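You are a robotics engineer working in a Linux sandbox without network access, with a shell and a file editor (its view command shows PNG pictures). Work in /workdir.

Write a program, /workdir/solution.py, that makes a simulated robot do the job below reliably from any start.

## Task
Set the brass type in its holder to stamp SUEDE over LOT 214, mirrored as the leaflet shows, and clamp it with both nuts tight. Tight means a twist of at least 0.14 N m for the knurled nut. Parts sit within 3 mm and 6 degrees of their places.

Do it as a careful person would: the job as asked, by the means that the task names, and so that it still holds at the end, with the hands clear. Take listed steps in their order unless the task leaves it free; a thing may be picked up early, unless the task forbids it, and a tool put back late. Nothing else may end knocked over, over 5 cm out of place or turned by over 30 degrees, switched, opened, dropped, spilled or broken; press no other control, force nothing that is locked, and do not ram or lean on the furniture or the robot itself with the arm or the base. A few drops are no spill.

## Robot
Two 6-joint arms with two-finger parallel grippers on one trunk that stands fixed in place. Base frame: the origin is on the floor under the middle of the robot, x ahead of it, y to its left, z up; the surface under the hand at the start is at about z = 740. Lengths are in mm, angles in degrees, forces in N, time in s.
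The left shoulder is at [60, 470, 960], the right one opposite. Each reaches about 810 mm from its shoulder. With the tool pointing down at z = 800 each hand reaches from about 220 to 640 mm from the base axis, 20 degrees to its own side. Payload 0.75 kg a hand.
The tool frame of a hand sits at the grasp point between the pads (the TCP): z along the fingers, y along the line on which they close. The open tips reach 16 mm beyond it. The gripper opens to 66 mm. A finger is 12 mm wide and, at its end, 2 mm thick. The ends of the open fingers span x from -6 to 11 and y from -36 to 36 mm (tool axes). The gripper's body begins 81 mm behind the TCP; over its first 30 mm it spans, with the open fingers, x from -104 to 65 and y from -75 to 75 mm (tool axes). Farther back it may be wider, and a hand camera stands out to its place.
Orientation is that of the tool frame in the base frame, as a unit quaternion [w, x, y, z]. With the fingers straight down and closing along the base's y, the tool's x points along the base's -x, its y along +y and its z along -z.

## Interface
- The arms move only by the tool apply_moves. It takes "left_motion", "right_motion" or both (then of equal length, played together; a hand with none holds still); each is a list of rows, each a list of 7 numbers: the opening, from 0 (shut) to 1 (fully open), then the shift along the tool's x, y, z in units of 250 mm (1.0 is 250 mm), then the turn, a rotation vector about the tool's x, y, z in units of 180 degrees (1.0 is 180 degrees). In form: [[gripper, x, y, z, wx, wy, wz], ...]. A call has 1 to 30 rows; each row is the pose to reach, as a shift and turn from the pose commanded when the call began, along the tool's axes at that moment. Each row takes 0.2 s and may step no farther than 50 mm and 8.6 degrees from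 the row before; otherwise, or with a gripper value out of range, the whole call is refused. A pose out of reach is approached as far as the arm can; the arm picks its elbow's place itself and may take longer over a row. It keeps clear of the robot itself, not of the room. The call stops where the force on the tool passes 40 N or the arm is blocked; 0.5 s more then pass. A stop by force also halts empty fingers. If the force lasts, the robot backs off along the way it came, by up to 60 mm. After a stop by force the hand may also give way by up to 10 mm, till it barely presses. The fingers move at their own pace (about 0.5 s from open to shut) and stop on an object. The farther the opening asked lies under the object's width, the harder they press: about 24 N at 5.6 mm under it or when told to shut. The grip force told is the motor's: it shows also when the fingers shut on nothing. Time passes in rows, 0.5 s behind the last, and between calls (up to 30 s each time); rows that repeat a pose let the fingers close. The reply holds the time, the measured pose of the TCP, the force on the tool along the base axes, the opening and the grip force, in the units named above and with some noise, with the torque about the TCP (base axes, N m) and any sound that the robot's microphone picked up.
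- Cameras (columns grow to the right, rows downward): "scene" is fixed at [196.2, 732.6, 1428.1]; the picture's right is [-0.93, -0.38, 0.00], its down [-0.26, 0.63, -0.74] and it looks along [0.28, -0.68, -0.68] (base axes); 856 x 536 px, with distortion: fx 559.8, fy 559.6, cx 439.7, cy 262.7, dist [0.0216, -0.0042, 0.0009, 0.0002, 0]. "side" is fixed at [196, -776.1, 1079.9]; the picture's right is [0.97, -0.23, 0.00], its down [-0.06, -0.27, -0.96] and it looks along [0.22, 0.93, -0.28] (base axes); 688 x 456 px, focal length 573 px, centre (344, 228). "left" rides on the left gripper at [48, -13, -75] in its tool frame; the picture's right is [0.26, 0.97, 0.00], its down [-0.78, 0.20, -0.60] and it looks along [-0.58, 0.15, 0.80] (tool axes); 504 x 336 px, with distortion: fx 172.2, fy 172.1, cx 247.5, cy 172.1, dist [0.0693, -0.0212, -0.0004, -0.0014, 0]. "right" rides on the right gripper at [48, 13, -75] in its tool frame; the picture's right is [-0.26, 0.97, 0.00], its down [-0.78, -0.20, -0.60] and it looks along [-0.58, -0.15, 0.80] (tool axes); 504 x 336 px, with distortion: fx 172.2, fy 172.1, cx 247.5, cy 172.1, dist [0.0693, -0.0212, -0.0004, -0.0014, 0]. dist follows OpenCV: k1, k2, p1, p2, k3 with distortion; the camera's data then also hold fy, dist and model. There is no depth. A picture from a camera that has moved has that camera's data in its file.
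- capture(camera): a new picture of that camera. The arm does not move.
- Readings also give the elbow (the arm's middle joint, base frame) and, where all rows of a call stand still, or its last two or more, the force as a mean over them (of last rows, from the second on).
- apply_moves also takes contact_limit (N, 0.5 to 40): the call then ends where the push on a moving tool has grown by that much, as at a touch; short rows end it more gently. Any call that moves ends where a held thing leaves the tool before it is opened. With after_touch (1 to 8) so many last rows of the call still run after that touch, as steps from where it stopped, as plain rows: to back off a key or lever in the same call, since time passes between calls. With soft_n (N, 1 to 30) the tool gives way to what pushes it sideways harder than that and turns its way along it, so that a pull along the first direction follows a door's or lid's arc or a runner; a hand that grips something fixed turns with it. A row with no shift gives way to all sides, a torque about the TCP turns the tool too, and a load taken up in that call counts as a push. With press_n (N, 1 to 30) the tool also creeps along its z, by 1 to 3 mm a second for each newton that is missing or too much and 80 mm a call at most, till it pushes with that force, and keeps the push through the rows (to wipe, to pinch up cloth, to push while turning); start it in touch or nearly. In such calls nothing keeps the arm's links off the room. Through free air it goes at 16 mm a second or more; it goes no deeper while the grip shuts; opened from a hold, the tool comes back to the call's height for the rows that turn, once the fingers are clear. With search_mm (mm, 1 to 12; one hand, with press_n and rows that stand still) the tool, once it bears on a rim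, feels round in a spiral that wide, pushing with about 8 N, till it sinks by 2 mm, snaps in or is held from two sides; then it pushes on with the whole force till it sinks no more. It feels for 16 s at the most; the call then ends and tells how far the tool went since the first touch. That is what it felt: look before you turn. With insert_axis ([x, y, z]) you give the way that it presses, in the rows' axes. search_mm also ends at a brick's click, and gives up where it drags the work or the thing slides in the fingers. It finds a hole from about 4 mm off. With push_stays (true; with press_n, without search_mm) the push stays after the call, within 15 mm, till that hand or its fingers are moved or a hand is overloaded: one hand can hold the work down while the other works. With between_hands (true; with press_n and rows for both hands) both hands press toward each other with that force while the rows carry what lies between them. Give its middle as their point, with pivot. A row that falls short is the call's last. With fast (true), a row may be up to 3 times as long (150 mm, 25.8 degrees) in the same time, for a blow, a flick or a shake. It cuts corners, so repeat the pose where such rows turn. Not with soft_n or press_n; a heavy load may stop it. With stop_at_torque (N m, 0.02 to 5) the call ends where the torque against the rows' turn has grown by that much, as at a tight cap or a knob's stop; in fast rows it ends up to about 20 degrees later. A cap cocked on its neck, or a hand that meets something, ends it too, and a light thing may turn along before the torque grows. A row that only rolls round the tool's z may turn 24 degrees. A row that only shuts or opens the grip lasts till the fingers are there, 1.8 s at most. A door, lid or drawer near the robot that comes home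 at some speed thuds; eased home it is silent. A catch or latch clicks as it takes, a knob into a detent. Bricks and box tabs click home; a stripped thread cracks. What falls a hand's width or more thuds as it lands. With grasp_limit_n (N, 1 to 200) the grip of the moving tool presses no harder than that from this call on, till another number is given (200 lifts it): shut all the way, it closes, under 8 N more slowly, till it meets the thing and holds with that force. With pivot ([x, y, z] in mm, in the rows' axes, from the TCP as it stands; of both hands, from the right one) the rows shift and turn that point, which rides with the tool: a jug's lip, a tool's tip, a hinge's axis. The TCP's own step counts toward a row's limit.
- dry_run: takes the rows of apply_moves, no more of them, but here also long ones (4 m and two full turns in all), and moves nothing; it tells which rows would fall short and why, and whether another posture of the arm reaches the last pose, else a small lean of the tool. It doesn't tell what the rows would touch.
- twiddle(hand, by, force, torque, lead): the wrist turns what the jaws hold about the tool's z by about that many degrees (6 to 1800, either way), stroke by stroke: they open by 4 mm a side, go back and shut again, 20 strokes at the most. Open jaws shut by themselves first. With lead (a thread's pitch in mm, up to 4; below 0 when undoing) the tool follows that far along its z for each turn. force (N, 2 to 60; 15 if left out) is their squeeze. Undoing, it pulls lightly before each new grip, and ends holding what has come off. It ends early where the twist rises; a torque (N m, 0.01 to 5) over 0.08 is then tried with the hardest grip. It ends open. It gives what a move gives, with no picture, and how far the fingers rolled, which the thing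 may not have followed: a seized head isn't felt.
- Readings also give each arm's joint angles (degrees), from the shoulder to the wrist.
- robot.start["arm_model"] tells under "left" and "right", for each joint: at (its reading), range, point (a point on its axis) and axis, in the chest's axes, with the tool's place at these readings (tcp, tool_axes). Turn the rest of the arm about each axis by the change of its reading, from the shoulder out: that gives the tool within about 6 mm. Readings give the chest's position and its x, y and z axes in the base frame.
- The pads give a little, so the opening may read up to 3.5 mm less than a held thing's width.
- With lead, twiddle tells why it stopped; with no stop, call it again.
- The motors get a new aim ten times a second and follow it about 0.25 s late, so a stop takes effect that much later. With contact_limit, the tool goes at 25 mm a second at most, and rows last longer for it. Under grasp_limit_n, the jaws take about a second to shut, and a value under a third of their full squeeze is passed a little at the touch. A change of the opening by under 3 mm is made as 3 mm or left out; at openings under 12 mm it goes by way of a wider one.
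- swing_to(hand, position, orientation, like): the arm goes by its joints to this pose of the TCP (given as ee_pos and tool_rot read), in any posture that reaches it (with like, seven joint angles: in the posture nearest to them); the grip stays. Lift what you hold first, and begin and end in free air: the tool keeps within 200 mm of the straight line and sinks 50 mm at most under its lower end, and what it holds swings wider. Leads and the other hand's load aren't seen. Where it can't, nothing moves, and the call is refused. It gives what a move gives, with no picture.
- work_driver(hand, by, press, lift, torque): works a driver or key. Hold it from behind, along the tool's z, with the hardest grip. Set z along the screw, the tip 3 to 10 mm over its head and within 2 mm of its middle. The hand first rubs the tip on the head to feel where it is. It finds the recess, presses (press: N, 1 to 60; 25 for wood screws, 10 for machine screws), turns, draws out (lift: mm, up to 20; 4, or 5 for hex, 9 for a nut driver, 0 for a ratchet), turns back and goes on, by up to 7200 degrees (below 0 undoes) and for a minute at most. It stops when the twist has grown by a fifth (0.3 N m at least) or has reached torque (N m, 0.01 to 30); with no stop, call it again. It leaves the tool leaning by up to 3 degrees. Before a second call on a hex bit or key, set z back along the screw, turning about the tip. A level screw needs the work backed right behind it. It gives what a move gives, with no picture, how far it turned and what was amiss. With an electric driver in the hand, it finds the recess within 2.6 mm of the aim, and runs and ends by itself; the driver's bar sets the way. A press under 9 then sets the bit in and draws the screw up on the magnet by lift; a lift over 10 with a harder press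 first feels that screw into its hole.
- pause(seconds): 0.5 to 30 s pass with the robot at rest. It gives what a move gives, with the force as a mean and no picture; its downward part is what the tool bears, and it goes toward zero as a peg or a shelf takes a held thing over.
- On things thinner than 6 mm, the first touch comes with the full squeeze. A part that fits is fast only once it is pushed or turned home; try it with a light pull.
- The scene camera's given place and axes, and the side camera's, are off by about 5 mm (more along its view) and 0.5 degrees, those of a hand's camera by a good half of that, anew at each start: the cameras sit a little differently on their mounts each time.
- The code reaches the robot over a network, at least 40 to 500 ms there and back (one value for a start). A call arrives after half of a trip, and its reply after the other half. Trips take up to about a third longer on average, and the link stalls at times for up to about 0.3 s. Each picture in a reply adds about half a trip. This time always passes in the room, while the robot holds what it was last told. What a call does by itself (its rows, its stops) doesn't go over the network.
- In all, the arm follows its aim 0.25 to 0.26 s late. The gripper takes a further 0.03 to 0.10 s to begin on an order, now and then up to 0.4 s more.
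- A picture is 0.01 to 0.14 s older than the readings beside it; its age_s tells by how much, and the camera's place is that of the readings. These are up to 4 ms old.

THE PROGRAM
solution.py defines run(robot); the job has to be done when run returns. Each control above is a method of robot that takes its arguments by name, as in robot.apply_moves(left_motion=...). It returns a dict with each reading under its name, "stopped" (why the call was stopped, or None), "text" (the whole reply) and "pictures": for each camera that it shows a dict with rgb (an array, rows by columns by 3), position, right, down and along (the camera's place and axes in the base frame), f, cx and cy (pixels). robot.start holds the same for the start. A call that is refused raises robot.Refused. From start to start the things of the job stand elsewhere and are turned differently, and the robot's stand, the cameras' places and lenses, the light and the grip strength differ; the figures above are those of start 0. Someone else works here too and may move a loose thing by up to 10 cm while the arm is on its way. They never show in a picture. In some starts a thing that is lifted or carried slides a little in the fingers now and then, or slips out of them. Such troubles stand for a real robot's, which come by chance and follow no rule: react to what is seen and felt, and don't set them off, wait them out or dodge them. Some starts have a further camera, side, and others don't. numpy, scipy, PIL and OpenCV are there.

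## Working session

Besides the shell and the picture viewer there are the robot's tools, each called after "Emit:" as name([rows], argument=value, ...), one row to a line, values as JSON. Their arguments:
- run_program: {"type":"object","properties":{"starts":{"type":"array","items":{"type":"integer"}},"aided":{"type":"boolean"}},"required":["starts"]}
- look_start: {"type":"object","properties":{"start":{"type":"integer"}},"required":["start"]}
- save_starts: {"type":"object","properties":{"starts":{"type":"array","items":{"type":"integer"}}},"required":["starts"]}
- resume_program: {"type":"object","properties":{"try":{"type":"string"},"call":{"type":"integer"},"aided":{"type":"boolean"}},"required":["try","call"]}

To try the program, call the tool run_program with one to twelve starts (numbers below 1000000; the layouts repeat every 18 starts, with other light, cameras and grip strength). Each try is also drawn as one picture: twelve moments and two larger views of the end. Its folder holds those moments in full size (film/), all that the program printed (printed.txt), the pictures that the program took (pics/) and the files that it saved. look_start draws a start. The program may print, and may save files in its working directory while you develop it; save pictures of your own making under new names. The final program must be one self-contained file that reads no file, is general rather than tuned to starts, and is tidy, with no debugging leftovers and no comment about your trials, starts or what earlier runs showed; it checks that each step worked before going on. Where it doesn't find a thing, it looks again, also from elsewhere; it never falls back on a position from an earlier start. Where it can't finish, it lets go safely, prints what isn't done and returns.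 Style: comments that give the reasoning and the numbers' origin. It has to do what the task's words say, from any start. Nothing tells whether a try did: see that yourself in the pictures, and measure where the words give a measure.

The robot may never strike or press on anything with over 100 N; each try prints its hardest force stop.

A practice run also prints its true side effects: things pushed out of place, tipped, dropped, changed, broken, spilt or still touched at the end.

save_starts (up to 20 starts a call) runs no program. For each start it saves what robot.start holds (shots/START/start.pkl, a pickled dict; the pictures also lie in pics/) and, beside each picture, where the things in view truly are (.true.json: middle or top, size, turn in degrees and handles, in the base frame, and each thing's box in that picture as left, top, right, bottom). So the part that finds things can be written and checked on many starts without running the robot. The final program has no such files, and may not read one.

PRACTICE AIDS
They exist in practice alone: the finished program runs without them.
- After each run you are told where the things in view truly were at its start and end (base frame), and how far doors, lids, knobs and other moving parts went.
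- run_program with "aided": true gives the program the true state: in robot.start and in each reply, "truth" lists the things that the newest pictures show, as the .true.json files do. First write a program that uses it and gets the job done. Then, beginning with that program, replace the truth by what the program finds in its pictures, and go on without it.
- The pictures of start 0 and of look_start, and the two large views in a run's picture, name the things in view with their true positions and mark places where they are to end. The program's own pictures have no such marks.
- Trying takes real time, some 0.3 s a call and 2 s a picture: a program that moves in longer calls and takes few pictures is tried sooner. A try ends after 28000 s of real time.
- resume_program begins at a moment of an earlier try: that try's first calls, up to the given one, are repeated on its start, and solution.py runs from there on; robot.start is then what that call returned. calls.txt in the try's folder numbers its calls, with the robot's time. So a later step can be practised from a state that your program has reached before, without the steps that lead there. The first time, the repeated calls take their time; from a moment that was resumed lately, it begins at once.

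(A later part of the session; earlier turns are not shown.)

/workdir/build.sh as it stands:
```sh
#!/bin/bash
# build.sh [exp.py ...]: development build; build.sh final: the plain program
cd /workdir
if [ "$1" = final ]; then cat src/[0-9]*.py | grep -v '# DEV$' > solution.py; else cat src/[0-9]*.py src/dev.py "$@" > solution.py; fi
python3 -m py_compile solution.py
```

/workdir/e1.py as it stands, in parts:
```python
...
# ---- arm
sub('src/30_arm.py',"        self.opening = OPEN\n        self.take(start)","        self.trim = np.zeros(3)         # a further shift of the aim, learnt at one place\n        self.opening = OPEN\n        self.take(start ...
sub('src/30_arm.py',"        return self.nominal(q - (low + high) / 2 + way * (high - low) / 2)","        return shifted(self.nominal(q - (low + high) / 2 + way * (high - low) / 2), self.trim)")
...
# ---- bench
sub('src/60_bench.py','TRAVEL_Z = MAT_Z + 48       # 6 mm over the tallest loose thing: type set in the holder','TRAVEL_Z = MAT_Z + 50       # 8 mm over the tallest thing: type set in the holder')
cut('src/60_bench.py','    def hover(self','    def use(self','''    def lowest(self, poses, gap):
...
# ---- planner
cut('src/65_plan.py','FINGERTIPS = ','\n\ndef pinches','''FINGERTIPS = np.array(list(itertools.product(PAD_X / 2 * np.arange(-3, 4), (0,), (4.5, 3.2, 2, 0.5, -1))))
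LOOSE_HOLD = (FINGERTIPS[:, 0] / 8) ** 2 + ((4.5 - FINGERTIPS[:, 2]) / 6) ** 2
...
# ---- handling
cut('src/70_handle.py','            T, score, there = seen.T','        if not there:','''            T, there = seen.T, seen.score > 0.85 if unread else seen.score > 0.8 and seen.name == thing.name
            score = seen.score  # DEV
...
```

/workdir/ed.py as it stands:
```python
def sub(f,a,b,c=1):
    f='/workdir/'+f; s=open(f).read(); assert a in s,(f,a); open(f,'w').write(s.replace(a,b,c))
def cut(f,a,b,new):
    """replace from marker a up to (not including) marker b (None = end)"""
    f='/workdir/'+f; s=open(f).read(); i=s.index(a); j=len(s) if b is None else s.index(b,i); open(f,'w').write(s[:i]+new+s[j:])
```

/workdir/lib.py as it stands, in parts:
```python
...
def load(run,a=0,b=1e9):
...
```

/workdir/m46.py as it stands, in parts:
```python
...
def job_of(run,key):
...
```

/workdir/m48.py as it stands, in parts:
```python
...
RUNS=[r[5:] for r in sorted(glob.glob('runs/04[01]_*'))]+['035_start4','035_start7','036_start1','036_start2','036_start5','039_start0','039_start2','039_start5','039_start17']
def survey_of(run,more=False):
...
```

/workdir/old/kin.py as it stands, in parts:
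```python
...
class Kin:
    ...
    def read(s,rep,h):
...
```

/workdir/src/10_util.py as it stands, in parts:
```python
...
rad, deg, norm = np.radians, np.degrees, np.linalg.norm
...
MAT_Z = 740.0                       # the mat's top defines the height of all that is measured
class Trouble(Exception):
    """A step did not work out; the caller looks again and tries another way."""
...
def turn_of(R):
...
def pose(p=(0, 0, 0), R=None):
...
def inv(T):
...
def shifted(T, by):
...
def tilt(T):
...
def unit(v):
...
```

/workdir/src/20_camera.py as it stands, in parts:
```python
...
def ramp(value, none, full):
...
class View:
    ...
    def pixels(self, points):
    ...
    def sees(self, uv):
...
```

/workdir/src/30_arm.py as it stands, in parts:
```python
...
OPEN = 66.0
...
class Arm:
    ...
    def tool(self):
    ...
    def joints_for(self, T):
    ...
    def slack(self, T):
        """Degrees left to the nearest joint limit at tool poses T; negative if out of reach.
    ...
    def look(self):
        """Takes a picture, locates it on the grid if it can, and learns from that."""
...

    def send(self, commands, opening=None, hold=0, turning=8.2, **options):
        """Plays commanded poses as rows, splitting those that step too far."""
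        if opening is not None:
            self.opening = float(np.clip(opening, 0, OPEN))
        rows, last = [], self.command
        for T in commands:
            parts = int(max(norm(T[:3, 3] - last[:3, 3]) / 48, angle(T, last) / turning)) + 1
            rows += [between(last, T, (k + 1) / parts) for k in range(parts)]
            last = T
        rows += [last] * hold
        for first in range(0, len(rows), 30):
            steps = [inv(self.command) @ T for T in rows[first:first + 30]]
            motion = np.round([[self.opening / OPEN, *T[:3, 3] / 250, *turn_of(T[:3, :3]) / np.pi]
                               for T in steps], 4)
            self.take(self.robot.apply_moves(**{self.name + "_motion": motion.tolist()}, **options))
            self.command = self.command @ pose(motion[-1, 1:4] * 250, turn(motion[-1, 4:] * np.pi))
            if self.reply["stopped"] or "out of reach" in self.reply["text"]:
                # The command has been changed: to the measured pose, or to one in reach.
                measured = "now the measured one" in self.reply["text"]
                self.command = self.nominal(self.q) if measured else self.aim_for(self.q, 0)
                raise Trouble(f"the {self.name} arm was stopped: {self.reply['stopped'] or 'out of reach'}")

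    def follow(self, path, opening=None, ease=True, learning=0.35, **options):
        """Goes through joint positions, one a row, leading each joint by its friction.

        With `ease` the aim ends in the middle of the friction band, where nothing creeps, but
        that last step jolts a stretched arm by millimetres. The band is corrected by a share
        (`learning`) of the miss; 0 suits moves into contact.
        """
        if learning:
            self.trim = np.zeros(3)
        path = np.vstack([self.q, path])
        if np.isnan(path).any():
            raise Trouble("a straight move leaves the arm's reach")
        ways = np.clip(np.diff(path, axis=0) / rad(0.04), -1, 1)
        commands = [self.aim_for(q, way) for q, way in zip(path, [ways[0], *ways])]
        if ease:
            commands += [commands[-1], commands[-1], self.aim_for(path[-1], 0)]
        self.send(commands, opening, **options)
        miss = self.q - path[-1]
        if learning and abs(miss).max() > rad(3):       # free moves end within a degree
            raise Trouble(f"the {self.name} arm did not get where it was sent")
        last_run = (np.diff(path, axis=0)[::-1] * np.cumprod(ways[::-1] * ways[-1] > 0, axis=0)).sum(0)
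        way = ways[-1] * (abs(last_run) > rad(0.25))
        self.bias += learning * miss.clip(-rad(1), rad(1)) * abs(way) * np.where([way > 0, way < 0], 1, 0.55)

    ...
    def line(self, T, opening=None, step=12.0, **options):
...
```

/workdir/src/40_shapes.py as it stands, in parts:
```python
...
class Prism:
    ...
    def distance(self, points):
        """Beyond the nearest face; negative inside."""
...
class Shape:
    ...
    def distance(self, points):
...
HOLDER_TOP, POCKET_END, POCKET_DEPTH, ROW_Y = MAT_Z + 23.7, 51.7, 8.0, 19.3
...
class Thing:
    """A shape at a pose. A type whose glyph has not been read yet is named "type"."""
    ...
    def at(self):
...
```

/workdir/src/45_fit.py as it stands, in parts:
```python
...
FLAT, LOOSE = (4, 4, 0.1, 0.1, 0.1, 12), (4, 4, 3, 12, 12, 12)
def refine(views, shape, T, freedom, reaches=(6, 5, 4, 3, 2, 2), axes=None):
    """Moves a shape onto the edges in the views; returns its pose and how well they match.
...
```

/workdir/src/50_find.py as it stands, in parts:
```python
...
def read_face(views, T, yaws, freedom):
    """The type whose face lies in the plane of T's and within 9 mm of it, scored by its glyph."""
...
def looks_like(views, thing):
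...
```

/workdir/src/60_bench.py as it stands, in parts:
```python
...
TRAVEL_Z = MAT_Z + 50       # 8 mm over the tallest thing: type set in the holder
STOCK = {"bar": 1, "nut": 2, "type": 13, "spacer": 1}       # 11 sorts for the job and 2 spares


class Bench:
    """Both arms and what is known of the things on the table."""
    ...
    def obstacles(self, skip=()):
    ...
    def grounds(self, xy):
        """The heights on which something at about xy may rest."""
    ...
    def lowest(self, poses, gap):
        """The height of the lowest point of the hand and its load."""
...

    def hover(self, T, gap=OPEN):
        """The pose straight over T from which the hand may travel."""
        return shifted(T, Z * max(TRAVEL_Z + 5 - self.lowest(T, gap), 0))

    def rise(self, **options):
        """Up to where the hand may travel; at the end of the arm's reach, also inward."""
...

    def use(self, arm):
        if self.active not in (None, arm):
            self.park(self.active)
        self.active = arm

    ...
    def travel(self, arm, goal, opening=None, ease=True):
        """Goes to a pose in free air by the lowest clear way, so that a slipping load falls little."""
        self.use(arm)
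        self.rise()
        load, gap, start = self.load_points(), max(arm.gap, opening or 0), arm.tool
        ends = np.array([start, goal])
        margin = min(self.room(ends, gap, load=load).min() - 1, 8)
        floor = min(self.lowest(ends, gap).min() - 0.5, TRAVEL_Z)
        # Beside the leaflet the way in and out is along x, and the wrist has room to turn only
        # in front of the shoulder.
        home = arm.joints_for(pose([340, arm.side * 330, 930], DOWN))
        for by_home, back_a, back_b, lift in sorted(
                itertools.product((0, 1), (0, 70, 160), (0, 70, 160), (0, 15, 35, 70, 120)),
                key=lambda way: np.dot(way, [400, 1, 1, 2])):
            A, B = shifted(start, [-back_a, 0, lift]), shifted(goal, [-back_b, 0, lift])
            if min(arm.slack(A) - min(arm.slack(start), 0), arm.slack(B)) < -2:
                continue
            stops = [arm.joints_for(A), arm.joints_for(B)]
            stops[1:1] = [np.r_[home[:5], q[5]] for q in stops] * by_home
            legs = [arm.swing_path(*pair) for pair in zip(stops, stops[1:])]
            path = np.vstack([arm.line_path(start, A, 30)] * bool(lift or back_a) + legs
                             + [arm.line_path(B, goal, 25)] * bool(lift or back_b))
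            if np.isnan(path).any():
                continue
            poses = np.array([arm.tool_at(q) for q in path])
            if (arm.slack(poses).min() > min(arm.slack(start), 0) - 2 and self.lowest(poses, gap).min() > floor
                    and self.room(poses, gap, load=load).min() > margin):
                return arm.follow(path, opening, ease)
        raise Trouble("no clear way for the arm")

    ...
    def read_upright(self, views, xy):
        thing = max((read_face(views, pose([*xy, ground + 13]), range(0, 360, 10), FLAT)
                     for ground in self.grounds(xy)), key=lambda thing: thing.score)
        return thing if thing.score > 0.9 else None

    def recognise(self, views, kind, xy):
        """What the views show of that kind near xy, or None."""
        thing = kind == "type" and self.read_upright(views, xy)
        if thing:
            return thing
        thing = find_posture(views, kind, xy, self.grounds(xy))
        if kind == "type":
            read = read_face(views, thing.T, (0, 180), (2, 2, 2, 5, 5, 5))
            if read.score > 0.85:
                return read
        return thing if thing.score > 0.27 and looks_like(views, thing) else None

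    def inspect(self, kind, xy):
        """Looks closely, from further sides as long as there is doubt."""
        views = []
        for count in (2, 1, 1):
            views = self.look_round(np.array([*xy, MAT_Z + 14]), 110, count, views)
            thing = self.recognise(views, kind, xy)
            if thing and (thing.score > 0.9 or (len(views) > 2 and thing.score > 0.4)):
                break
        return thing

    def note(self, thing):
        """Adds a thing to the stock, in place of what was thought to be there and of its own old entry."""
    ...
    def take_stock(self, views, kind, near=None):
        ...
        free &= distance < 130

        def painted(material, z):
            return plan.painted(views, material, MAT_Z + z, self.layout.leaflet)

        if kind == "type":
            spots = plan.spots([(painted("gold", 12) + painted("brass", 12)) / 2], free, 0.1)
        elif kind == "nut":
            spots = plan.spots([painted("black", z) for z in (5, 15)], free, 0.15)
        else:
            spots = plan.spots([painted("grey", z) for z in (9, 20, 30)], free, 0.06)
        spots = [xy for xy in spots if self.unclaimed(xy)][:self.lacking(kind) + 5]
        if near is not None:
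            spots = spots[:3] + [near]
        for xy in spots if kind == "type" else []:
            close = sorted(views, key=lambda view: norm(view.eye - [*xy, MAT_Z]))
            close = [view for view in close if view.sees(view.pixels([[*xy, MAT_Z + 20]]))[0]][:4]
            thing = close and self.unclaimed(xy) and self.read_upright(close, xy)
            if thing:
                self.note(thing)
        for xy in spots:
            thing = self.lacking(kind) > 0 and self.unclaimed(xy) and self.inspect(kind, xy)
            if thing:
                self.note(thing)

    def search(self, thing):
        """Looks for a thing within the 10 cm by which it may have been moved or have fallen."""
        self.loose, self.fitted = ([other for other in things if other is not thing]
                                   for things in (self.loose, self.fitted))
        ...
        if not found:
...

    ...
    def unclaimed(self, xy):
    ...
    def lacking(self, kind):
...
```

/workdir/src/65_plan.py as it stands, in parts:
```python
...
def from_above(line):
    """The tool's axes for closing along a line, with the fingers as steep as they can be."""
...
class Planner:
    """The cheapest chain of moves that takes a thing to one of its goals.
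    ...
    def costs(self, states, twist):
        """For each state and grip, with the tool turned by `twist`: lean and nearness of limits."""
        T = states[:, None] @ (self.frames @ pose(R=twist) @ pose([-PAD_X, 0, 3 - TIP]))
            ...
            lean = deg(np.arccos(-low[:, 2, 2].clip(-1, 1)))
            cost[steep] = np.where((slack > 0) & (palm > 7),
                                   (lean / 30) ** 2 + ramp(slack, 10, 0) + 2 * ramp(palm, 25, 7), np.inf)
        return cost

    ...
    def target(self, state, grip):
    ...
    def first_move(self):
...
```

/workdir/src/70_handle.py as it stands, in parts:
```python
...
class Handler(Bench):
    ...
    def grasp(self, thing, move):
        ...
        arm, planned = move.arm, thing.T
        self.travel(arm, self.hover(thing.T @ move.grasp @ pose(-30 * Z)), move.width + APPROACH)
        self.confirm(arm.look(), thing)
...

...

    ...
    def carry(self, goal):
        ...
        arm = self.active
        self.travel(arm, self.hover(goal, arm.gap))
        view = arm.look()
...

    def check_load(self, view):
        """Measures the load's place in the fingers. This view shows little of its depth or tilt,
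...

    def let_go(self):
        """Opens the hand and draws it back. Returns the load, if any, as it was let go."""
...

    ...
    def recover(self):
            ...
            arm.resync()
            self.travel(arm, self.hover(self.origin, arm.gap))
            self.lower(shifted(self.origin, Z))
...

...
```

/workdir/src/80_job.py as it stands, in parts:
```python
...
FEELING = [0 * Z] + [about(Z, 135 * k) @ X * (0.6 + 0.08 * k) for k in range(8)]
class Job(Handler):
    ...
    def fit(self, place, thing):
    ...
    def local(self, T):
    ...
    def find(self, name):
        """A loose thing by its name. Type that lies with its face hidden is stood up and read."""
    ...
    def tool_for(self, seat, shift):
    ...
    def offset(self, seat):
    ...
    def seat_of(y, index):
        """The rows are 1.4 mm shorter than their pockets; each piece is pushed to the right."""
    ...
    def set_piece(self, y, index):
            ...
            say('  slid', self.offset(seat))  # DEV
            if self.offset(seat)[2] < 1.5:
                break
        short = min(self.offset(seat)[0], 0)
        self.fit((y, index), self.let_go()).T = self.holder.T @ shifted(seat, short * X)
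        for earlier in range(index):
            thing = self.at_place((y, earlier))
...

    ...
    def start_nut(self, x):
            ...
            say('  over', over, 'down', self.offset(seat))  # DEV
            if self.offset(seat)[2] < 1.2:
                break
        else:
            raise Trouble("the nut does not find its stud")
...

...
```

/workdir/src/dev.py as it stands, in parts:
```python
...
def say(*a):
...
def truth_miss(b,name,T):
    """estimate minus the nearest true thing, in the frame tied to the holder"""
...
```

```bash
cd /workdir && cat > m54.py <<'EOF'
exec(open('/workdir/m48.py').read().split("if __"+"name__")[0])
for run in RUNS:
    d,b,V,th=survey_of(run); s=''; lo=[]
    for t in th:
        if 'brass' in t['name']:
            xy=t['at'][:2]
            close=sorted(V,key=lambda v:norm(v.eye-[*xy,MAT_Z])); close=[v for v in close if v.sees(v.pixels([[*xy,MAT_Z+20]]))[0]][:4]
            g=max((read_face(close,pose([*xy,gr+13]),range(0,360,10),FLAT) for gr in b.grounds(xy)),key=lambda x:x.score)
            T,sc=refine(close,g.shape,g.T,LOOSE); e=refine(close,g.shape,g.T,FLAT,(2,))[1]
            if t['tilt']>5: s+=f" TILT{t['tilt']} {g.name} {g.score:.2f} e{e:.2f} t{tilt(T):.0f}"
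            else: lo.append((g.score,e,tilt(T),norm(g.at-t['at'])))
    lo=np.array(lo); print(run[4:],np.sort(lo[:,0])[:3],'edge',np.sort(lo[:,1])[:2],'tilt',np.sort(lo[:,2])[-2:],'d',lo[:,3].max().round(1),s,flush=True)
EOF
python3 m54.py
```

```text
start21 [0.67 0.81 0.9 ] edge [0.49 0.51] tilt [ 2.55 13.73] d 1.5 
start24 [0.85 0.95 0.95] edge [0.6 0.6] tilt [1.08 1.23] d 0.8  TILT90 B 0.62 e0.19 t15
start26 [0.94 0.94 0.95] edge [0.62 0.63] tilt [1.06 1.29] d 1.0 
start27 [0.87 0.9  0.92] edge [0.63 0.64] tilt [0.74 1.68] d 1.1 
start28 [0.86 0.89 0.9 ] edge [0.58 0.59] tilt [1.94 2.35] d 1.2  TILT90 4 0.65 e0.22 t15
start29 [0.91 0.92 0.96] edge [0.62 0.67] tilt [1.34 2.09] d 1.0  TILT90 B 0.64 e0.20 t20
start18 [0.85 0.91 0.91] edge [0.52 0.52] tilt [2.76 3.08] d 1.8 
start30 [0.93 0.94 0.94] edge [0.6  0.67] tilt [0.99 1.08] d 0.7  TILT90 T 0.65 e0.17 t18
start31 [0.89 0.92 0.93] edge [0.52 0.53] tilt [2.1  2.31] d 0.8 
start32 [0.85 0.86 0.88] edge [0.58 0.58] tilt [1.57 2.42] d 0.9 
start33 [0.71 0.79 0.91] edge [0.49 0.54] tilt [2.68 7.57] d 0.9 
start34 [0.93 0.94 0.94] edge [0.64 0.68] tilt [0.66 0.72] d 1.0  TILT90 B 0.67 e0.22 t16
start4 [0.88 0.88 0.92] edge [0.52 0.54] tilt [1.23 1.77] d 0.9 
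start7 [0.72 0.81 0.85] edge [0.39 0.54] tilt [2.11 3.88] d 3.1 
start1 [0.45 0.89 0.92] edge [0.44 0.55] tilt [ 2.55 13.8 ] d 3.4  TILT90 B 0.58 e0.14 t18 TILT90 L 0.62 e0.18 t21
start2 [0.94 0.94 0.95] edge [0.61 0.64] tilt [0.98 1.32] d 1.0  TILT99 L 0.58 e0.14 t8
start5 [0.87 0.88 0.89] edge [0.46 0.53] tilt [1.73 6.28] d 1.1  TILT99 B 0.62 e0.15 t15
start0 [0.92 0.95 0.95] edge [0.62 0.63] tilt [1.03 1.36] d 1.3 
start2 [0.94 0.94 0.95] edge [0.6  0.64] tilt [0.96 0.98] d 1.0  TILT99 L 0.58 e0.13 t9
start5 [0.86 0.89 0.89] edge [0.46 0.53] tilt [1.86 5.92] d 1.1  TILT99 B 0.61 e0.14 t15
start17 [0.62 0.8  0.81] edge [0.38 0.47] tilt [ 3.43 10.09] d 1.4  TILT33 1 0.90 e0.23 t8
```

```bash
cd /workdir && python3 - <<'EOF'
from ed import *
f='src/60_bench.py'
sub(f,'''        return thing if thing.score > 0.9 else None
''','''        # A tilted face may pass for another glyph, but then the body's edges do not fit.
        edges = refine(views, thing.shape, thing.T, FLAT, (2,))[1]
        return thing if thing.score > 0.9 and edges > SURE else None
''')
sub(f,'''        return thing if thing.score > 0.27 and looks_like(views, thing) else None
''','''        apart = all(other.distance(thing.at) > 0 for other in self.obstacles(self.loose + self.fitted))
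        return thing if thing.score > DOUBTFUL and apart and looks_like(views, thing) else None
''')
sub(f,'''(len(views) > 2 and thing.score > 0.4)''','''(len(views) > 2 and thing.score > SURE)''')
sub(f,'''STOCK = {"bar": 1, "nut": 2, "type": 13, "spacer": 1}       # 11 sorts for the job and 2 spares
''','''STOCK = {"bar": 1, "nut": 2, "type": 13, "spacer": 1}       # 11 sorts for the job and 2 spares
# Scores of an outline's fit: the right one gets 0.4 to 0.7, chance edges get up to 0.4.
SURE, DOUBTFUL = 0.42, 0.27
''')
sub(f,'''[painted("black", z) for z in (5, 15)]''','''[painted("steel", z) for z in (7, 17)]''')
sub(f,'''[:self.lacking(kind) + 5]''','''[:self.lacking(kind) + 7]''')
cut(f,'''        for xy in spots:
            thing = self.lacking''','''    def search(self''','''        doubtful = []
        for xy in spots:
            thing = self.lacking(kind) > 0 and self.unclaimed(xy) and self.inspect(kind, xy)
            say('  spot', kind, xy, thing and (thing.name, thing.at, round(tilt(thing.T)), round(thing.score, 2)))  # DEV
            if thing:
                self.note(thing) if thing.score > SURE else doubtful.append(thing)
        for thing in sorted(doubtful, key=lambda thing: -thing.score):
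            if self.lacking(kind) > 0 and self.unclaimed(thing.at[:2]):
                self.note(thing)

''')
sub(f,'''                self.note(thing) if thing.score > SURE else doubtful.append(thing)
''','''                (self.note if thing.score > SURE else doubtful.append)(thing)
''')
EOF
grep -n '"black"\|black' src/*.py; cat runs/039_start17/say.txt | tail -32 | cut -c1-200
```

```text
src/20_camera.py:39:                         ramp(light, 1.45, 1.15) * ramp(tint, 0.28, 0.16)),     # black, or gleaming
[554 1270s]   confirm 4 [ 0.02 -0.01 -0.  ] 0.96 True true[ 0.54 -0.39  0.  ] yaw 0 tilt 0/0
[558 1279s]   grasp 4 left lean 15 width 16.0 gap 15.1 final True [ 0.51 -0.66  0.68]
[559 1281s] TROUBLE no clear way for the arm
[573 1310s] PIECE 4
[576 1318s]   confirm 4 [ 0.04 -0.02  0.  ] 0.97 True true[ 0.81  0.12 -0.04] yaw -0 tilt 0/0
[579 1325s]   grasp 4 left lean 15 width 16.0 gap 15.1 final True [ 0.83 -0.48 -0.19]
[580 1327s] TROUBLE no clear way for the arm
[594 1352s] PIECE 4
[597 1361s]   confirm 4 [-0.02  0.05 -0.  ] 0.97 True true[ 1.2   0.23 -0.03] yaw -0 tilt 0/0
[600 1368s]   grasp 4 left lean 15 width 16.0 gap 15.1 final True [-0.17  0.43  0.78]
[601 1370s] TROUBLE no clear way for the arm
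[614 1393s] PIECE 4
[616 1399s]   confirm 4 [-0.09  0.02  0.  ] 0.97 True true[ 0.57 -0.29 -0.04] yaw -0 tilt 0/0
[620 1408s]   grasp 4 left lean 15 width 16.0 gap 15.1 final True [-0.64  0.08  0.41]
[621 1410s] TROUBLE no clear way for the arm
[635 1436s] PIECE 4
[638 1445s]   confirm 4 [-0.09 -0.01  0.  ] 0.96 True true[ 0.76  0.42 -0.01] yaw -0 tilt 0/0
[641 1452s]   grasp 4 left lean 15 width 16.0 gap 15.1 final True [-0.24  0.28 -0.3 ]
[642 1454s] TROUBLE no clear way for the arm
[657 1485s] PIECE 4
[660 1494s]   confirm 4 [0.02 0.   0.  ] 0.97 True true[1.23 0.16 0.  ] yaw -1 tilt 0/0
[663 1500s]   grasp 4 left lean 15 width 16.0 gap 15.1 final True [-0.42  0.18  0.34]
[664 1503s] TROUBLE no clear way for the arm
[678 1529s] PIECE 4
[681 1538s]   confirm 4 [-0.07  0.01 -0.  ] 0.96 True true[ 0.67 -0.06 -0.01] yaw 0 tilt 0/0
[685 1548s]   grasp 4 left lean 15 width 16.0 gap 15.1 final True [-0.36 -0.2   0.58]
[686 1550s] TROUBLE no clear way for the arm
[700 1575s] PIECE 4
[703 1583s]   confirm 4 [-0.05  0.1  -0.  ] 0.97 True true[ 1.21 -0.31 -0.03] yaw 0 tilt 0/0
[707 1592s]   grasp 4 left lean 15 width 16.0 gap 15.1 final True [0.01 0.53 0.68]
[708 1595s] TROUBLE no clear way for the arm
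[716 1610s] END cpu 71 MB 320
```

```bash
cd /workdir && cat > m55.py <<'EOF'
exec(open('/workdir/m46.py').read().split("if __"+"name__")[0])
d,b=job_of('039_start17','piece11')
print([k for k in d['dump'] if k.startswith('piece')], d['dump']['piece11']['call'])
t=b.find('4'); seat=b.seat_of(-ROW_Y,6)
mv=Planner(b,t,[b.holder.T@shifted(seat,4.5*Z)]).first_move(); arm=mv.arm
print(t.at,arm.name,mv.final,arm.shoulder,b.layout.front[:3,3],b.holder.at)
g=t.T@mv.grasp; arm.gap=15.1; b.active=arm; b.loose.remove(t); b.held=Thing('4',inv(mv.grasp))
def follow(path,*a,**k): arm.q=path[-1]
arm.follow=follow; arm.q=arm.joints_for(g); b.rise(); print('start',arm.tool[:3,3],deg(arm.q),arm.slack(arm.tool))
goal=b.hover(b.tool_for(b.local(mv.target),-6*X),arm.gap); print('goal',goal[:3,3],deg(arm.joints_for(goal)),arm.slack(goal),arm.slack(mv.target@mv.grasp), 180-tilt(goal))
try: b.travel(arm,goal); print('ok')
except Trouble as e: print(e)
EOF
python3 m55.py
```

```text
['piece0', 'piece1', 'piece2', 'piece3', 'piece4', 'piece5', 'piece6', 'piece7', 'piece8', 'piece9', 'piece10', 'piece11'] 700
[393.35 -53.06 752.97] left True [ 60. 470. 960.] [685.1   52.29 740.  ] [479.52  63.19 763.51]
start [395.63 -57.12 825.2 ] [-54.69  53.53  50.38  -1.35  61.52   7.85] 13.97443334977112
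goal [500.38  11.35 825.22] [-40.41  67.27  23.23 -10.72  79.79  50.06] -5.766944802921704 1.1764391991754621 14.996578341139468
no clear way for the arm
```

```bash
cd /workdir && python3 - <<'EOF'
import pickle,glob
for f in sorted(glob.glob('runs/03[5-9]_*/log.pkl')):
    d=pickle.load(open(f,'rb'))
    for i,l in enumerate(d['log']):
        if l[2].get('stopped') and l[0]!='start': print(f[5:16],i,l[2]['stopped'][:60],'|',l[2]['text'].split('\n')[0][:330])
EOF
```

```text
035_start7/ 460 stopped in row 4 (left hand): the held thing left the tool;  | time_s: 993.9
036_start1/ 190 stopped in row 9 (left hand): the held thing left the tool;  | time_s: 476.7
036_start1/ 315 stopped in row 8 (left hand): the held thing left the tool;  | time_s: 853.1
036_start2/ 288 stopped in row 8 (left hand): the force on the tool passed i | time_s: 764.0
036_start2/ 464 stopped in row 8 (left hand): the force on the tool passed i | time_s: 1222.5
036_start2/ 517 stopped in row 7 (right hand): the force on the tool passed  | time_s: 1384.7
036_start2/ 593 stopped in row 7 (left hand): the force on the tool passed i | time_s: 1585.9
036_start2/ 630 stopped in row 8 (left hand): the force on the tool passed i | time_s: 1687.9
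036_start2/ 671 stopped in row 9 (left hand): the force on the tool passed i | time_s: 2082.1
036_start2/ 771 stopped in row 8 (left hand): the force on the tool passed i | time_s: 2353.3
036_start2/ 816 stopped in row 8 (left hand): the force on the tool passed i | time_s: 2478.1
036_start5/ 564 stopped in row 9 (left hand): the force on the tool passed i | time_s: 1479.5
036_start5/ 607 stopped in row 8 (left hand): the force on the tool passed i | time_s: 1584.0
039_start5/ 161 stopped in row 7 (left hand): the force on the tool passed i | time_s: 400.7
039_start5/ 312 stopped in row 6 (left hand): the force on the tool passed i | time_s: 743.8
```

```bash
cd /workdir && python3 - <<'EOF'
import pickle,glob
d=pickle.load(open('runs/039_start5/log.pkl','rb'))
for i in (161,312):
    print(d['log'][i][2]['stopped']); 
    for k in (i-2,i-1,i,i+1):
        r=d['log'][k][2]; print(k,d['log'][k][0],r.get('left_ee_pos'),r.get('left_wrist_force'),r.get('left_joint angles'))
d=pickle.load(open('runs/036_start2/log.pkl','rb'))
for i in (288,464):
    print(d['log'][i][2]['stopped']); 
    for k in (i-1,i):
        r=d['log'][k][2]; print(k,d['log'][k][0],r.get('left_ee_pos'),r.get('left_wrist_force'),r.get('left_joint angles'))
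EOF
grep -n -B4 -A3 "force" runs/039_start5/say.txt | cut -c1-170
```

```text
stopped in row 7 (left hand): the force on the tool passed its limit at 40 N (the readings are from after the stop); the commanded pose is now the measured one
159 apply_moves [507.7, 5.5, 785.4] [-23.5, 20.4, 2.1] [42.5, 63.8, 0.0, 38.9, 13.2, 61.4, 127.7]
160 apply_moves [506.9, 5.3, 777.6] [-12.4, 11.9, 3.0] [42.5, 64.6, 0.0, 38.9, 13.5, 60.9, 127.2]
161 apply_moves [508.2, -4.7, 776.7] [-5.5, 5.1, -0.1] [43.1, 68.8, 0.0, 30.4, 13.0, 65.2, 129.4]
162 apply_moves [510.7, -7.2, 835.4] [-1.5, 1.4, -2.0] [43.1, 63.0, 0.0, 31.3, 12.8, 67.8, 130.4]
stopped in row 6 (left hand): the force on the tool passed its limit at 40 N (the readings are from after the stop); the commanded pose is now the measured one
310 apply_moves [508.6, 55.9, 787.8] [-19.7, 18.4, 2.1] [40.5, 57.9, 0.0, 48.8, 7.6, 62.8, 126.9]
311 apply_moves [509.5, 56.2, 788.1] [-20.2, 18.6, 0.8] [40.5, 58.0, 0.0, 48.6, 7.3, 62.8, 127.2]
312 apply_moves [509.8, 55.4, 785.7] [8.5, -7.2, 4.7] [40.5, 58.6, 0.0, 47.9, 7.4, 63.1, 127.2]
313 apply_moves [512.9, 53.0, 832.6] [12.1, -9.3, 0.0] [40.5, 54.3, 0.0, 47.3, 7.2, 66.1, 128.2]
stopped in row 8 (left hand): the force on the tool passed its limit at 40 N (the readings are from after the stop); the commanded pose is now the measured one
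287 apply_moves [440.3, 99.1, 803.6] [-2.0, 7.9, 21.4] [43.9, 43.8, 0.0, 72.3, 1.2, 60.7, -42.7]
288 apply_moves [440.6, 99.3, 803.8] [9.6, -7.8, 5.7] [43.6, 43.7, 0.0, 72.5, 1.9, 60.5, -43.1]
stopped in row 8 (left hand): the force on the tool passed its limit at 40 N (the readings are from after the stop); the commanded pose is now the measured one
463 apply_moves [404.8, 23.5, 805.4] [-10.9, 17.2, 21.8] [52.0, 51.7, 0.0, 56.7, 0.9, 69.6, -34.2]
464 apply_moves [404.6, 23.6, 805.9] [11.1, -13.0, 5.9] [52.2, 51.2, 0.0, 57.4, 0.4, 68.9, -33.6]
19-[154 386s]   holder [0.2  0.05] 0.04 0.66 [True]
20-[156 389s]   load U [-0.04  0.09  0.11] [-0.27 -0.04  0.02] [0.59 0.45 0.4 ] gap 15.2 true[0.22 0.35 0.52] yaw -1 tilt 0/0
21-[156 389s]   holder [-0.03 -0.04] -0.03 0.61 [True]
22-[160 398s]   over [-9.66  0.21  9.17] down [-9.46 -0.55  1.45] trim [ 0.34 -0.92  0.24]
23:[161 401s] TROUBLE the left arm was stopped: stopped in row 7 (left hand): the force on the tool passed its limit at 40 N (the readings are from after the stop); the c
24-[175 427s] PIECE U
25-[177 433s]   confirm U [ 0.16 -0.12  0.  ] 0.94 True true[ 0.94  0.13 -0.02] yaw 1 tilt 0/0
26-[180 440s]   grasp U left lean 22 width 16.0 gap 15.2 final True [-0.78  0.54  0.49]
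--
79-[301 720s]   holder [0.01 0.01] 0.01 0.64 [True]
80-[303 724s]   load E [ 0.01 -0.01 -0.08] [ 0.01 -0.03 -0.06] [0.68 0.28 0.42] gap 15.2 true[ 0.59 -0.39  0.28] yaw -0 tilt 0/0
81-[303 724s]   holder [-0.1  -0.04] -0.05 0.61 [True]
82-[309 737s]   over [ 0.18 -0.52 10.13] down [0.61 1.02 7.31] trim [-1.17 -0.01  0.03]
83:[312 744s] TROUBLE the left arm was stopped: stopped in row 6 (left hand): the force on the tool passed its limit at 40 N (the readings are from after the stop); the c
84-[326 769s] PIECE E
85-[328 774s]   confirm E [ 0.01 -0.05  0.  ] 0.93 True true[ 0.06  0.32 -0.04] yaw 1 tilt 0/0
86-[331 781s]   grasp E left lean 15 width 16.0 gap 15.2 final True [-0.13 -0.87  0.09]
```

```bash
cd /workdir && python3 - <<'EOF'
from ed import *
f='src/30_arm.py'
sub(f,'''    def send(self, commands, opening=None, hold=0, turning=8.2, **options):
        """Plays commanded poses as rows, splitting those that step too far."""
''','''    def send(self, commands, opening=None, hold=0, turning=8.2, touching=False, **options):
        """Plays commanded poses as rows, splitting those that step too far.

        Friction alone reads as up to 35 N in a stretched arm. So where a touch is expected, a
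        stop on force is no fault, and the caller judges by where the tool has got to.
        """
''')
sub(f,'''                raise Trouble(f"the {self.name} arm was stopped''','''                if touching and "force" in (self.reply["stopped"] or ""):
                    say('  force stop')  # DEV
                    return
                raise Trouble(f"the {self.name} arm was stopped''')
sub(f,'''        self.send(commands, opening, **options)
''','''        self.send(commands, opening, touching=not learning, **options)
''')

f='src/60_bench.py'
cut(f,'''    def hover(self''','''    def use(self''','''    def hover(self, arm, T, gap=OPEN):
        """The pose over T from which the hand may travel; at the end of its reach, further in."""
        height = max(TRAVEL_Z + 5 - self.lowest(T, gap), 0)
        inward = unit((arm.shoulder - T[:3, 3]) * [1, 1, 0])
        tops = [shifted(T, height * (Z + slope * inward)) for slope in (0, 0.15, 0.3, 0.6, 1)]
        return max(tops, key=lambda top: min(arm.slack(top) - min(arm.slack(T), 0), -2))

    def rise(self, **options):
        arm = self.active
        for _ in range(3):
            if self.lowest(arm.tool, arm.gap) > TRAVEL_Z:
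                return
            arm.line(self.hover(arm, arm.tool, arm.gap), **options)
        raise Trouble(f"the {arm.name} hand does not come clear")

''')
sub(f,'''        floor = min(self.lowest(ends, gap).min() - 0.5, TRAVEL_Z)
''','''        floor = min(self.lowest(ends, gap).min() - 0.5, TRAVEL_Z)
        least = min(arm.slack(ends).min(), 0) - 2
''')
sub(f,'''            if min(arm.slack(A) - min(arm.slack(start), 0), arm.slack(B)) < -2:
''','''            if min(arm.slack(A), arm.slack(B)) < least:
''')
sub(f,'''            if (arm.slack(poses).min() > min(arm.slack(start), 0) - 2 and self.lowest''','''            if (arm.slack(poses).min() > least and self.lowest''')

f='src/65_plan.py'
sub(f,'''        """For each state and grip, with the tool turned by `twist`: lean and nearness of limits."""''',
'''        """For each state and grip, with the tool turned by `twist`: its lean, the nearness of
        limits, and a stretched elbow, with which the arm scatters most."""''')
sub(f,'''            cost[steep] = np.where((slack > 0) & (palm > 7),
                                   (lean / 30) ** 2 + ramp(slack, 10, 0) + 2 * ramp(palm, 25, 7), np.inf)
''','''            stretch = ramp(deg(arm.joints_for(low)[:, 2]), 60, 29)
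            cost[steep] = np.where((slack > 0) & (palm > 7), (lean / 30) ** 2 + ramp(slack, 10, 0)
                                   + 2 * ramp(palm, 25, 7) + 1.5 * stretch ** 2, np.inf)
''')

f='src/70_handle.py'
sub(f,'''self.hover(thing.T @ move.grasp''','''self.hover(arm, thing.T @ move.grasp''')
sub(f,'''self.hover(goal, arm.gap)''','''self.hover(arm, goal, arm.gap)''')
sub(f,'''self.hover(self.origin, arm.gap)''','''self.hover(arm, self.origin, arm.gap)''')
sub(f,'''                self.rise()
                if move.final:''','''                self.measure_load(move.arm.look(), (1, 0.7, 0.2, 0.5, 0.3, 0.5))
                self.rise()
                if move.final:''')
cut(f,'''    def check_load(self''','''    def let_go(self''','''    def measure_load(self, view, freedom, slides=(0,)):
        """Fits the load's place in the fingers; returns how far down that is from before.

        This view cannot tell sideways from downward. So a picture before the lift settles the
        one, and later pictures show how far the load has slid.
        """
        tool, held = view.arm.tool, self.held
        if view.arm.gap < 4:
            raise Trouble(f"the {held.name} has slipped out of the fingers")
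        axes, before, reaches = from_above(tool[:3, 1]), tool @ held.T, (6, 5, 4, 3, 2, 2)
        if held.name == "bar":          # it may droop, and its long edges hide a shift along it
            freedom, slides, reaches = (0.02, 0.7, 0.5, 3, 8, 1), (0,), (9, *reaches)
        fits = [refine([view], held.shape, shifted(before, slide * axes[:, 2]), freedom, reaches, axes)
                for slide in slides]
        T, score = max(fits, key=lambda fit: fit[1] + 0.15 * (fit is fits[0]))
        say('  load', held.name, (T - before)[:3, 3] @ axes, deg(turn_of((inv(tool) @ T)[:3, :3] @ held.T[:3, :3].T)), np.array([f[1] for f in fits]), 'gap', view.arm.gap, truth_miss(self, held.name, T))  # DEV
        view.meta['load'] = held.name, held.T  # DEV
''')
EOF
grep -n "hover(" src/80_job.py
```

```text
326:                self.travel(arm, self.hover(start), NUT + RELEASE + 1)
```

```bash
cd /workdir && python3 - <<'EOF'
from ed import *
f='src/70_handle.py'
sub(f,'''                self.measure_load(move.arm.look(), (1, 0.7, 0.2, 0.5, 0.3, 0.5))
''','''                self.check_load(move.arm.look(), lifted=False)
''')
cut(f,'''    def measure_load(self''','''    def let_go(self''','''    def check_load(self, view, lifted=True):
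        """Measures the load's place in the fingers.

        This view can hardly tell sideways from downward. So a picture before the lift settles
        the one, and later pictures show how far the load has slid down.
        """
        tool, held = view.arm.tool, self.held
        if view.arm.gap < 4:
            raise Trouble(f"the {held.name} has slipped out of the fingers")
        axes, before = from_above(tool[:3, 1]), tool @ held.T

        def fit(freedom, slide=0, reaches=(6, 5, 4, 3, 2, 2)):
            return refine([view], held.shape, shifted(before, -slide * Z), freedom, reaches, axes)

        if held.name == "bar":          # it may droop, and nothing shows a shift along it
            T, score = fit((0.02, 0.7, 0.5, 3, 8, 1), reaches=(9, 6, 5, 4, 3, 2, 2))
        else:
            T, score = fit((1, 0.7, 0.2, 0.5, 0.3, 0.5))
            if lifted:
                fits = [fit((0.03, 0.7, 2, 0.5, 0.3, 0.5), slide) for slide in (0, 3, 6)]
                slid = max(fits, key=lambda found: found[1] + 0.1 * (found is fits[0]))
                say('  slide', np.array([[(before - f[0])[2, 3], f[1]] for f in fits]).ravel(), round(score, 2))  # DEV
                if (before - slid[0])[2, 3] > 1.2 and slid[1] > score - 0.1:
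                    T, score = slid
        say('  load', held.name, (T - before)[:3, 3] @ axes, deg(turn_of((inv(tool) @ T)[:3, :3] @ held.T[:3, :3].T)), round(score, 2), 'gap', view.arm.gap, truth_miss(self, held.name, T))  # DEV
        view.meta['load'] = held.name, held.T  # DEV
        if score < 0.25 or norm((T - before)[:3, 3]) > 4.5:
            raise Trouble(f"the {held.name} does not sit well in the fingers")
        held.T = inv(tool) @ T

''')
f='src/80_job.py'
sub(f,'self.hover(start)','self.hover(arm, start)')
sub(f,'''            if self.offset(seat)[2] < 1.5:
                break
        short = min''','''            if self.offset(seat)[2] < 1.5:
                break
        if self.offset(seat)[2] > POCKET_DEPTH - 2.5:
            raise Trouble(f"the {name} does not stay in its pocket")
        short = min''')
sub(f,'''        arm = self.active
        for tries, shift in enumerate(FEELING):''','''        arm, landings = self.active, []
        for tries, shift in enumerate(FEELING):''')
sub(f,'''            if self.offset(seat)[2] < 1.2:
                break
''','''            landings.append(self.offset(seat)[2])
            if landings[-1] < max(1.1, max(landings) - 2):
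                break
''')
EOF
python3 m55.py; cat m45.py | head -40; cat summ.py
```

```text
['piece0', 'piece1', 'piece2', 'piece3', 'piece4', 'piece5', 'piece6', 'piece7', 'piece8', 'piece9', 'piece10', 'piece11'] 700
[393.35 -53.06 752.97] left True [ 60. 470. 960.] [685.1   52.29 740.  ] [479.52  63.19 763.51]
start [394.68 -55.43 825.68] [-54.38  47.52  63.63  -2.94  46.87   9.34] 19.98067401469567
exec(open('/workdir/lib.py').read())
rng=np.random.default_rng(int(sys.argv[1]))
for run in sys.argv[2:]:
    d,V=load(run,0,0); b=bench_of(d,'setting the type'); bad=0; n=0; t0=time.time()
    pieces=[t for t in b.loose if t.kind in('type','spacer')]
    while n<14:
        src=pieces[rng.integers(len(pieces))]; xy=src.at[:2]+(about(Z,rng.uniform(0,360))@X)[:2]*rng.uniform(20,90)
        name='spacer' if src.kind=='spacer' else 'type'; sh=SHAPES['spacer'] if name=='spacer' else BLANKS[rng.choice([12,15,17,19,22])]
        k=rng.choice(4,p=[.1,.4,.4,.1]); ins=b.layout.inside_board(xy)
        if -14<ins<10 or b.holder.beside(xy)<14: continue
        t=Thing(name,resting(sh,resting_ups(sh)[k],xy,BOARD_TOP if ins>0 else MAT_Z,rng.uniform(0,360)),sh)
        keep=list(b.loose); b.loose.remove(src); near=min((o.distance(apply(t.T,sh.marks[:,:3])).min(),o.name) for o in b.obstacles() if o.name!='board')
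        if near[0]>0 and (xy>b.layout.low).all():
            n+=1; b.loose.append(t)
            try: P=Planner(b,t,[]); m=P.first_move(); ch=P.best_chain()
            except Trouble: bad+=1; print('  no way',xy.round(),'up',k,'yaw',round(yaw(t.T)),'near',round(near[0]),near[1],'w',np.ptp(sh.corners[:,0]).round(),'checked',len(P.checked),'reach',np.isfinite(Planner(b,t,[]).take[0]).sum())
        b.loose=keep
    print(run,bad,'of',n,round(time.time()-t0),'s')
import sys,re,glob,os
import numpy as np
def summ(d):
    L=open(d+'/say.txt').read().splitlines() if os.path.exists(d+'/say.txt') else []
    pr=open(d+'/printed.txt').read().strip()
    print('==',os.path.basename(d),L[-1].split(']')[0]+']' if L else '',pr[:300])
    step=''
    for i,l in enumerate(L):
        if 'STEP' in l or 'PIECE' in l: step=l.split('] ')[1]
        if 'TROUBLE' in l: print('  ',step[5:22],'|',l[:170])
        if 'Traceback' in l: print('\n'.join(L[i:][-7:]))
        if '  bar [' in l and len([x for x in L[:i] if '  bar [' in x]): print('  ',l[:110])
        if 'twists [' in l: print('  ',re.sub(' +',' ',l)[-70:])
    def col(key,pat):
        return [float(m.group(1)) for l in L if key in l for m in [re.search(pat,l)] if m]
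    f=lambda v:f'{min(v):.2f}' if v else '-'
    print('   min scores: load',f(col('  load ',r'\[([\d.]+)[\d. ]*\] gap')),'holder',f(col('  holder ',r' ([-\d.]+) \[(?:True|False)')),
          'nut',f(col('  nut [',r'\] ([-\d.]+)(?: true|\s*$)')),'| grasps',sum('  grasp ' in l for l in L),'overs',sum('  over ' in l for l in L),'strokes',sum('  stroke ' in l for l in L))
for a in sys.argv[1:]:
    for d in sorted(glob.glob(f'runs/{a}*'),key=lambda s:int(s.split('start')[1])): summ(d)Traceback (most recent call last):
  File "/workdir/m55.py", line 10, in <module>
    goal=b.hover(b.tool_for(b.local(mv.target),-6*X),arm.gap); print('goal',goal[:3,3],deg(arm.joints_for(goal)),arm.slack(goal),arm.slack(mv.target@mv.grasp), 180-tilt(goal))
  File "/workdir/src/60_bench.py", line 78, in hover
    height = max(TRAVEL_Z + 5 - self.lowest(T, gap), 0)
                                ~~~~~~~~~~~^^^^^^^^
  File "/workdir/src/60_bench.py", line 74, in lowest
    return (poses[..., 2, :3] @ points.T).min(-1) + poses[..., 2, 3]
            ~~~~~^^^^^^^^^^^^
TypeError: 'float' object is not subscriptable
```

```bash
cd /workdir && sed -i 's/b.hover(b.tool_for/b.hover(arm,b.tool_for/' m55.py && python3 m55.py && python3 - <<'EOF'
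from ed import *
sub('summ.py',r"r'\[([\d.]+)[\d. ]*\] gap'",r"r'\] ([\d.]+) gap'")
sub('summ.py',"""        if 'twists [' in l""","""        if 'force stop' in l: print('  ',step[5:22],'|',l)
        m=re.search(r'load (\\S+) \\[ *(\\S+) +(\\S+) +(\\S+) *\\]',l)
        if m and abs(float(m.group(4)))>1.1: print('  ',re.sub(' +',' ',l)[:130])
        if 'twists [' in l""")
sub('summ.py',"""'| grasps'""","""'| spots',sum('  spot ' in l for l in L),'grasps'""")
EOF
./build.sh
```

```text
['piece0', 'piece1', 'piece2', 'piece3', 'piece4', 'piece5', 'piece6', 'piece7', 'piece8', 'piece9', 'piece10', 'piece11'] 700
[393.35 -53.06 752.97] left True [ 60. 470. 960.] [685.1   52.29 740.  ] [479.52  63.19 763.51]
start [394.68 -55.43 825.68] [-54.38  47.52  63.63  -2.94  46.87   9.34] 19.98067401469567
goal [500.32  13.28 825.7 ] [-38.46  58.63  41.91 -18.18  65.97  56.6 ] 8.872573161328907 7.403753069821753 22.496452399647126
ok
```

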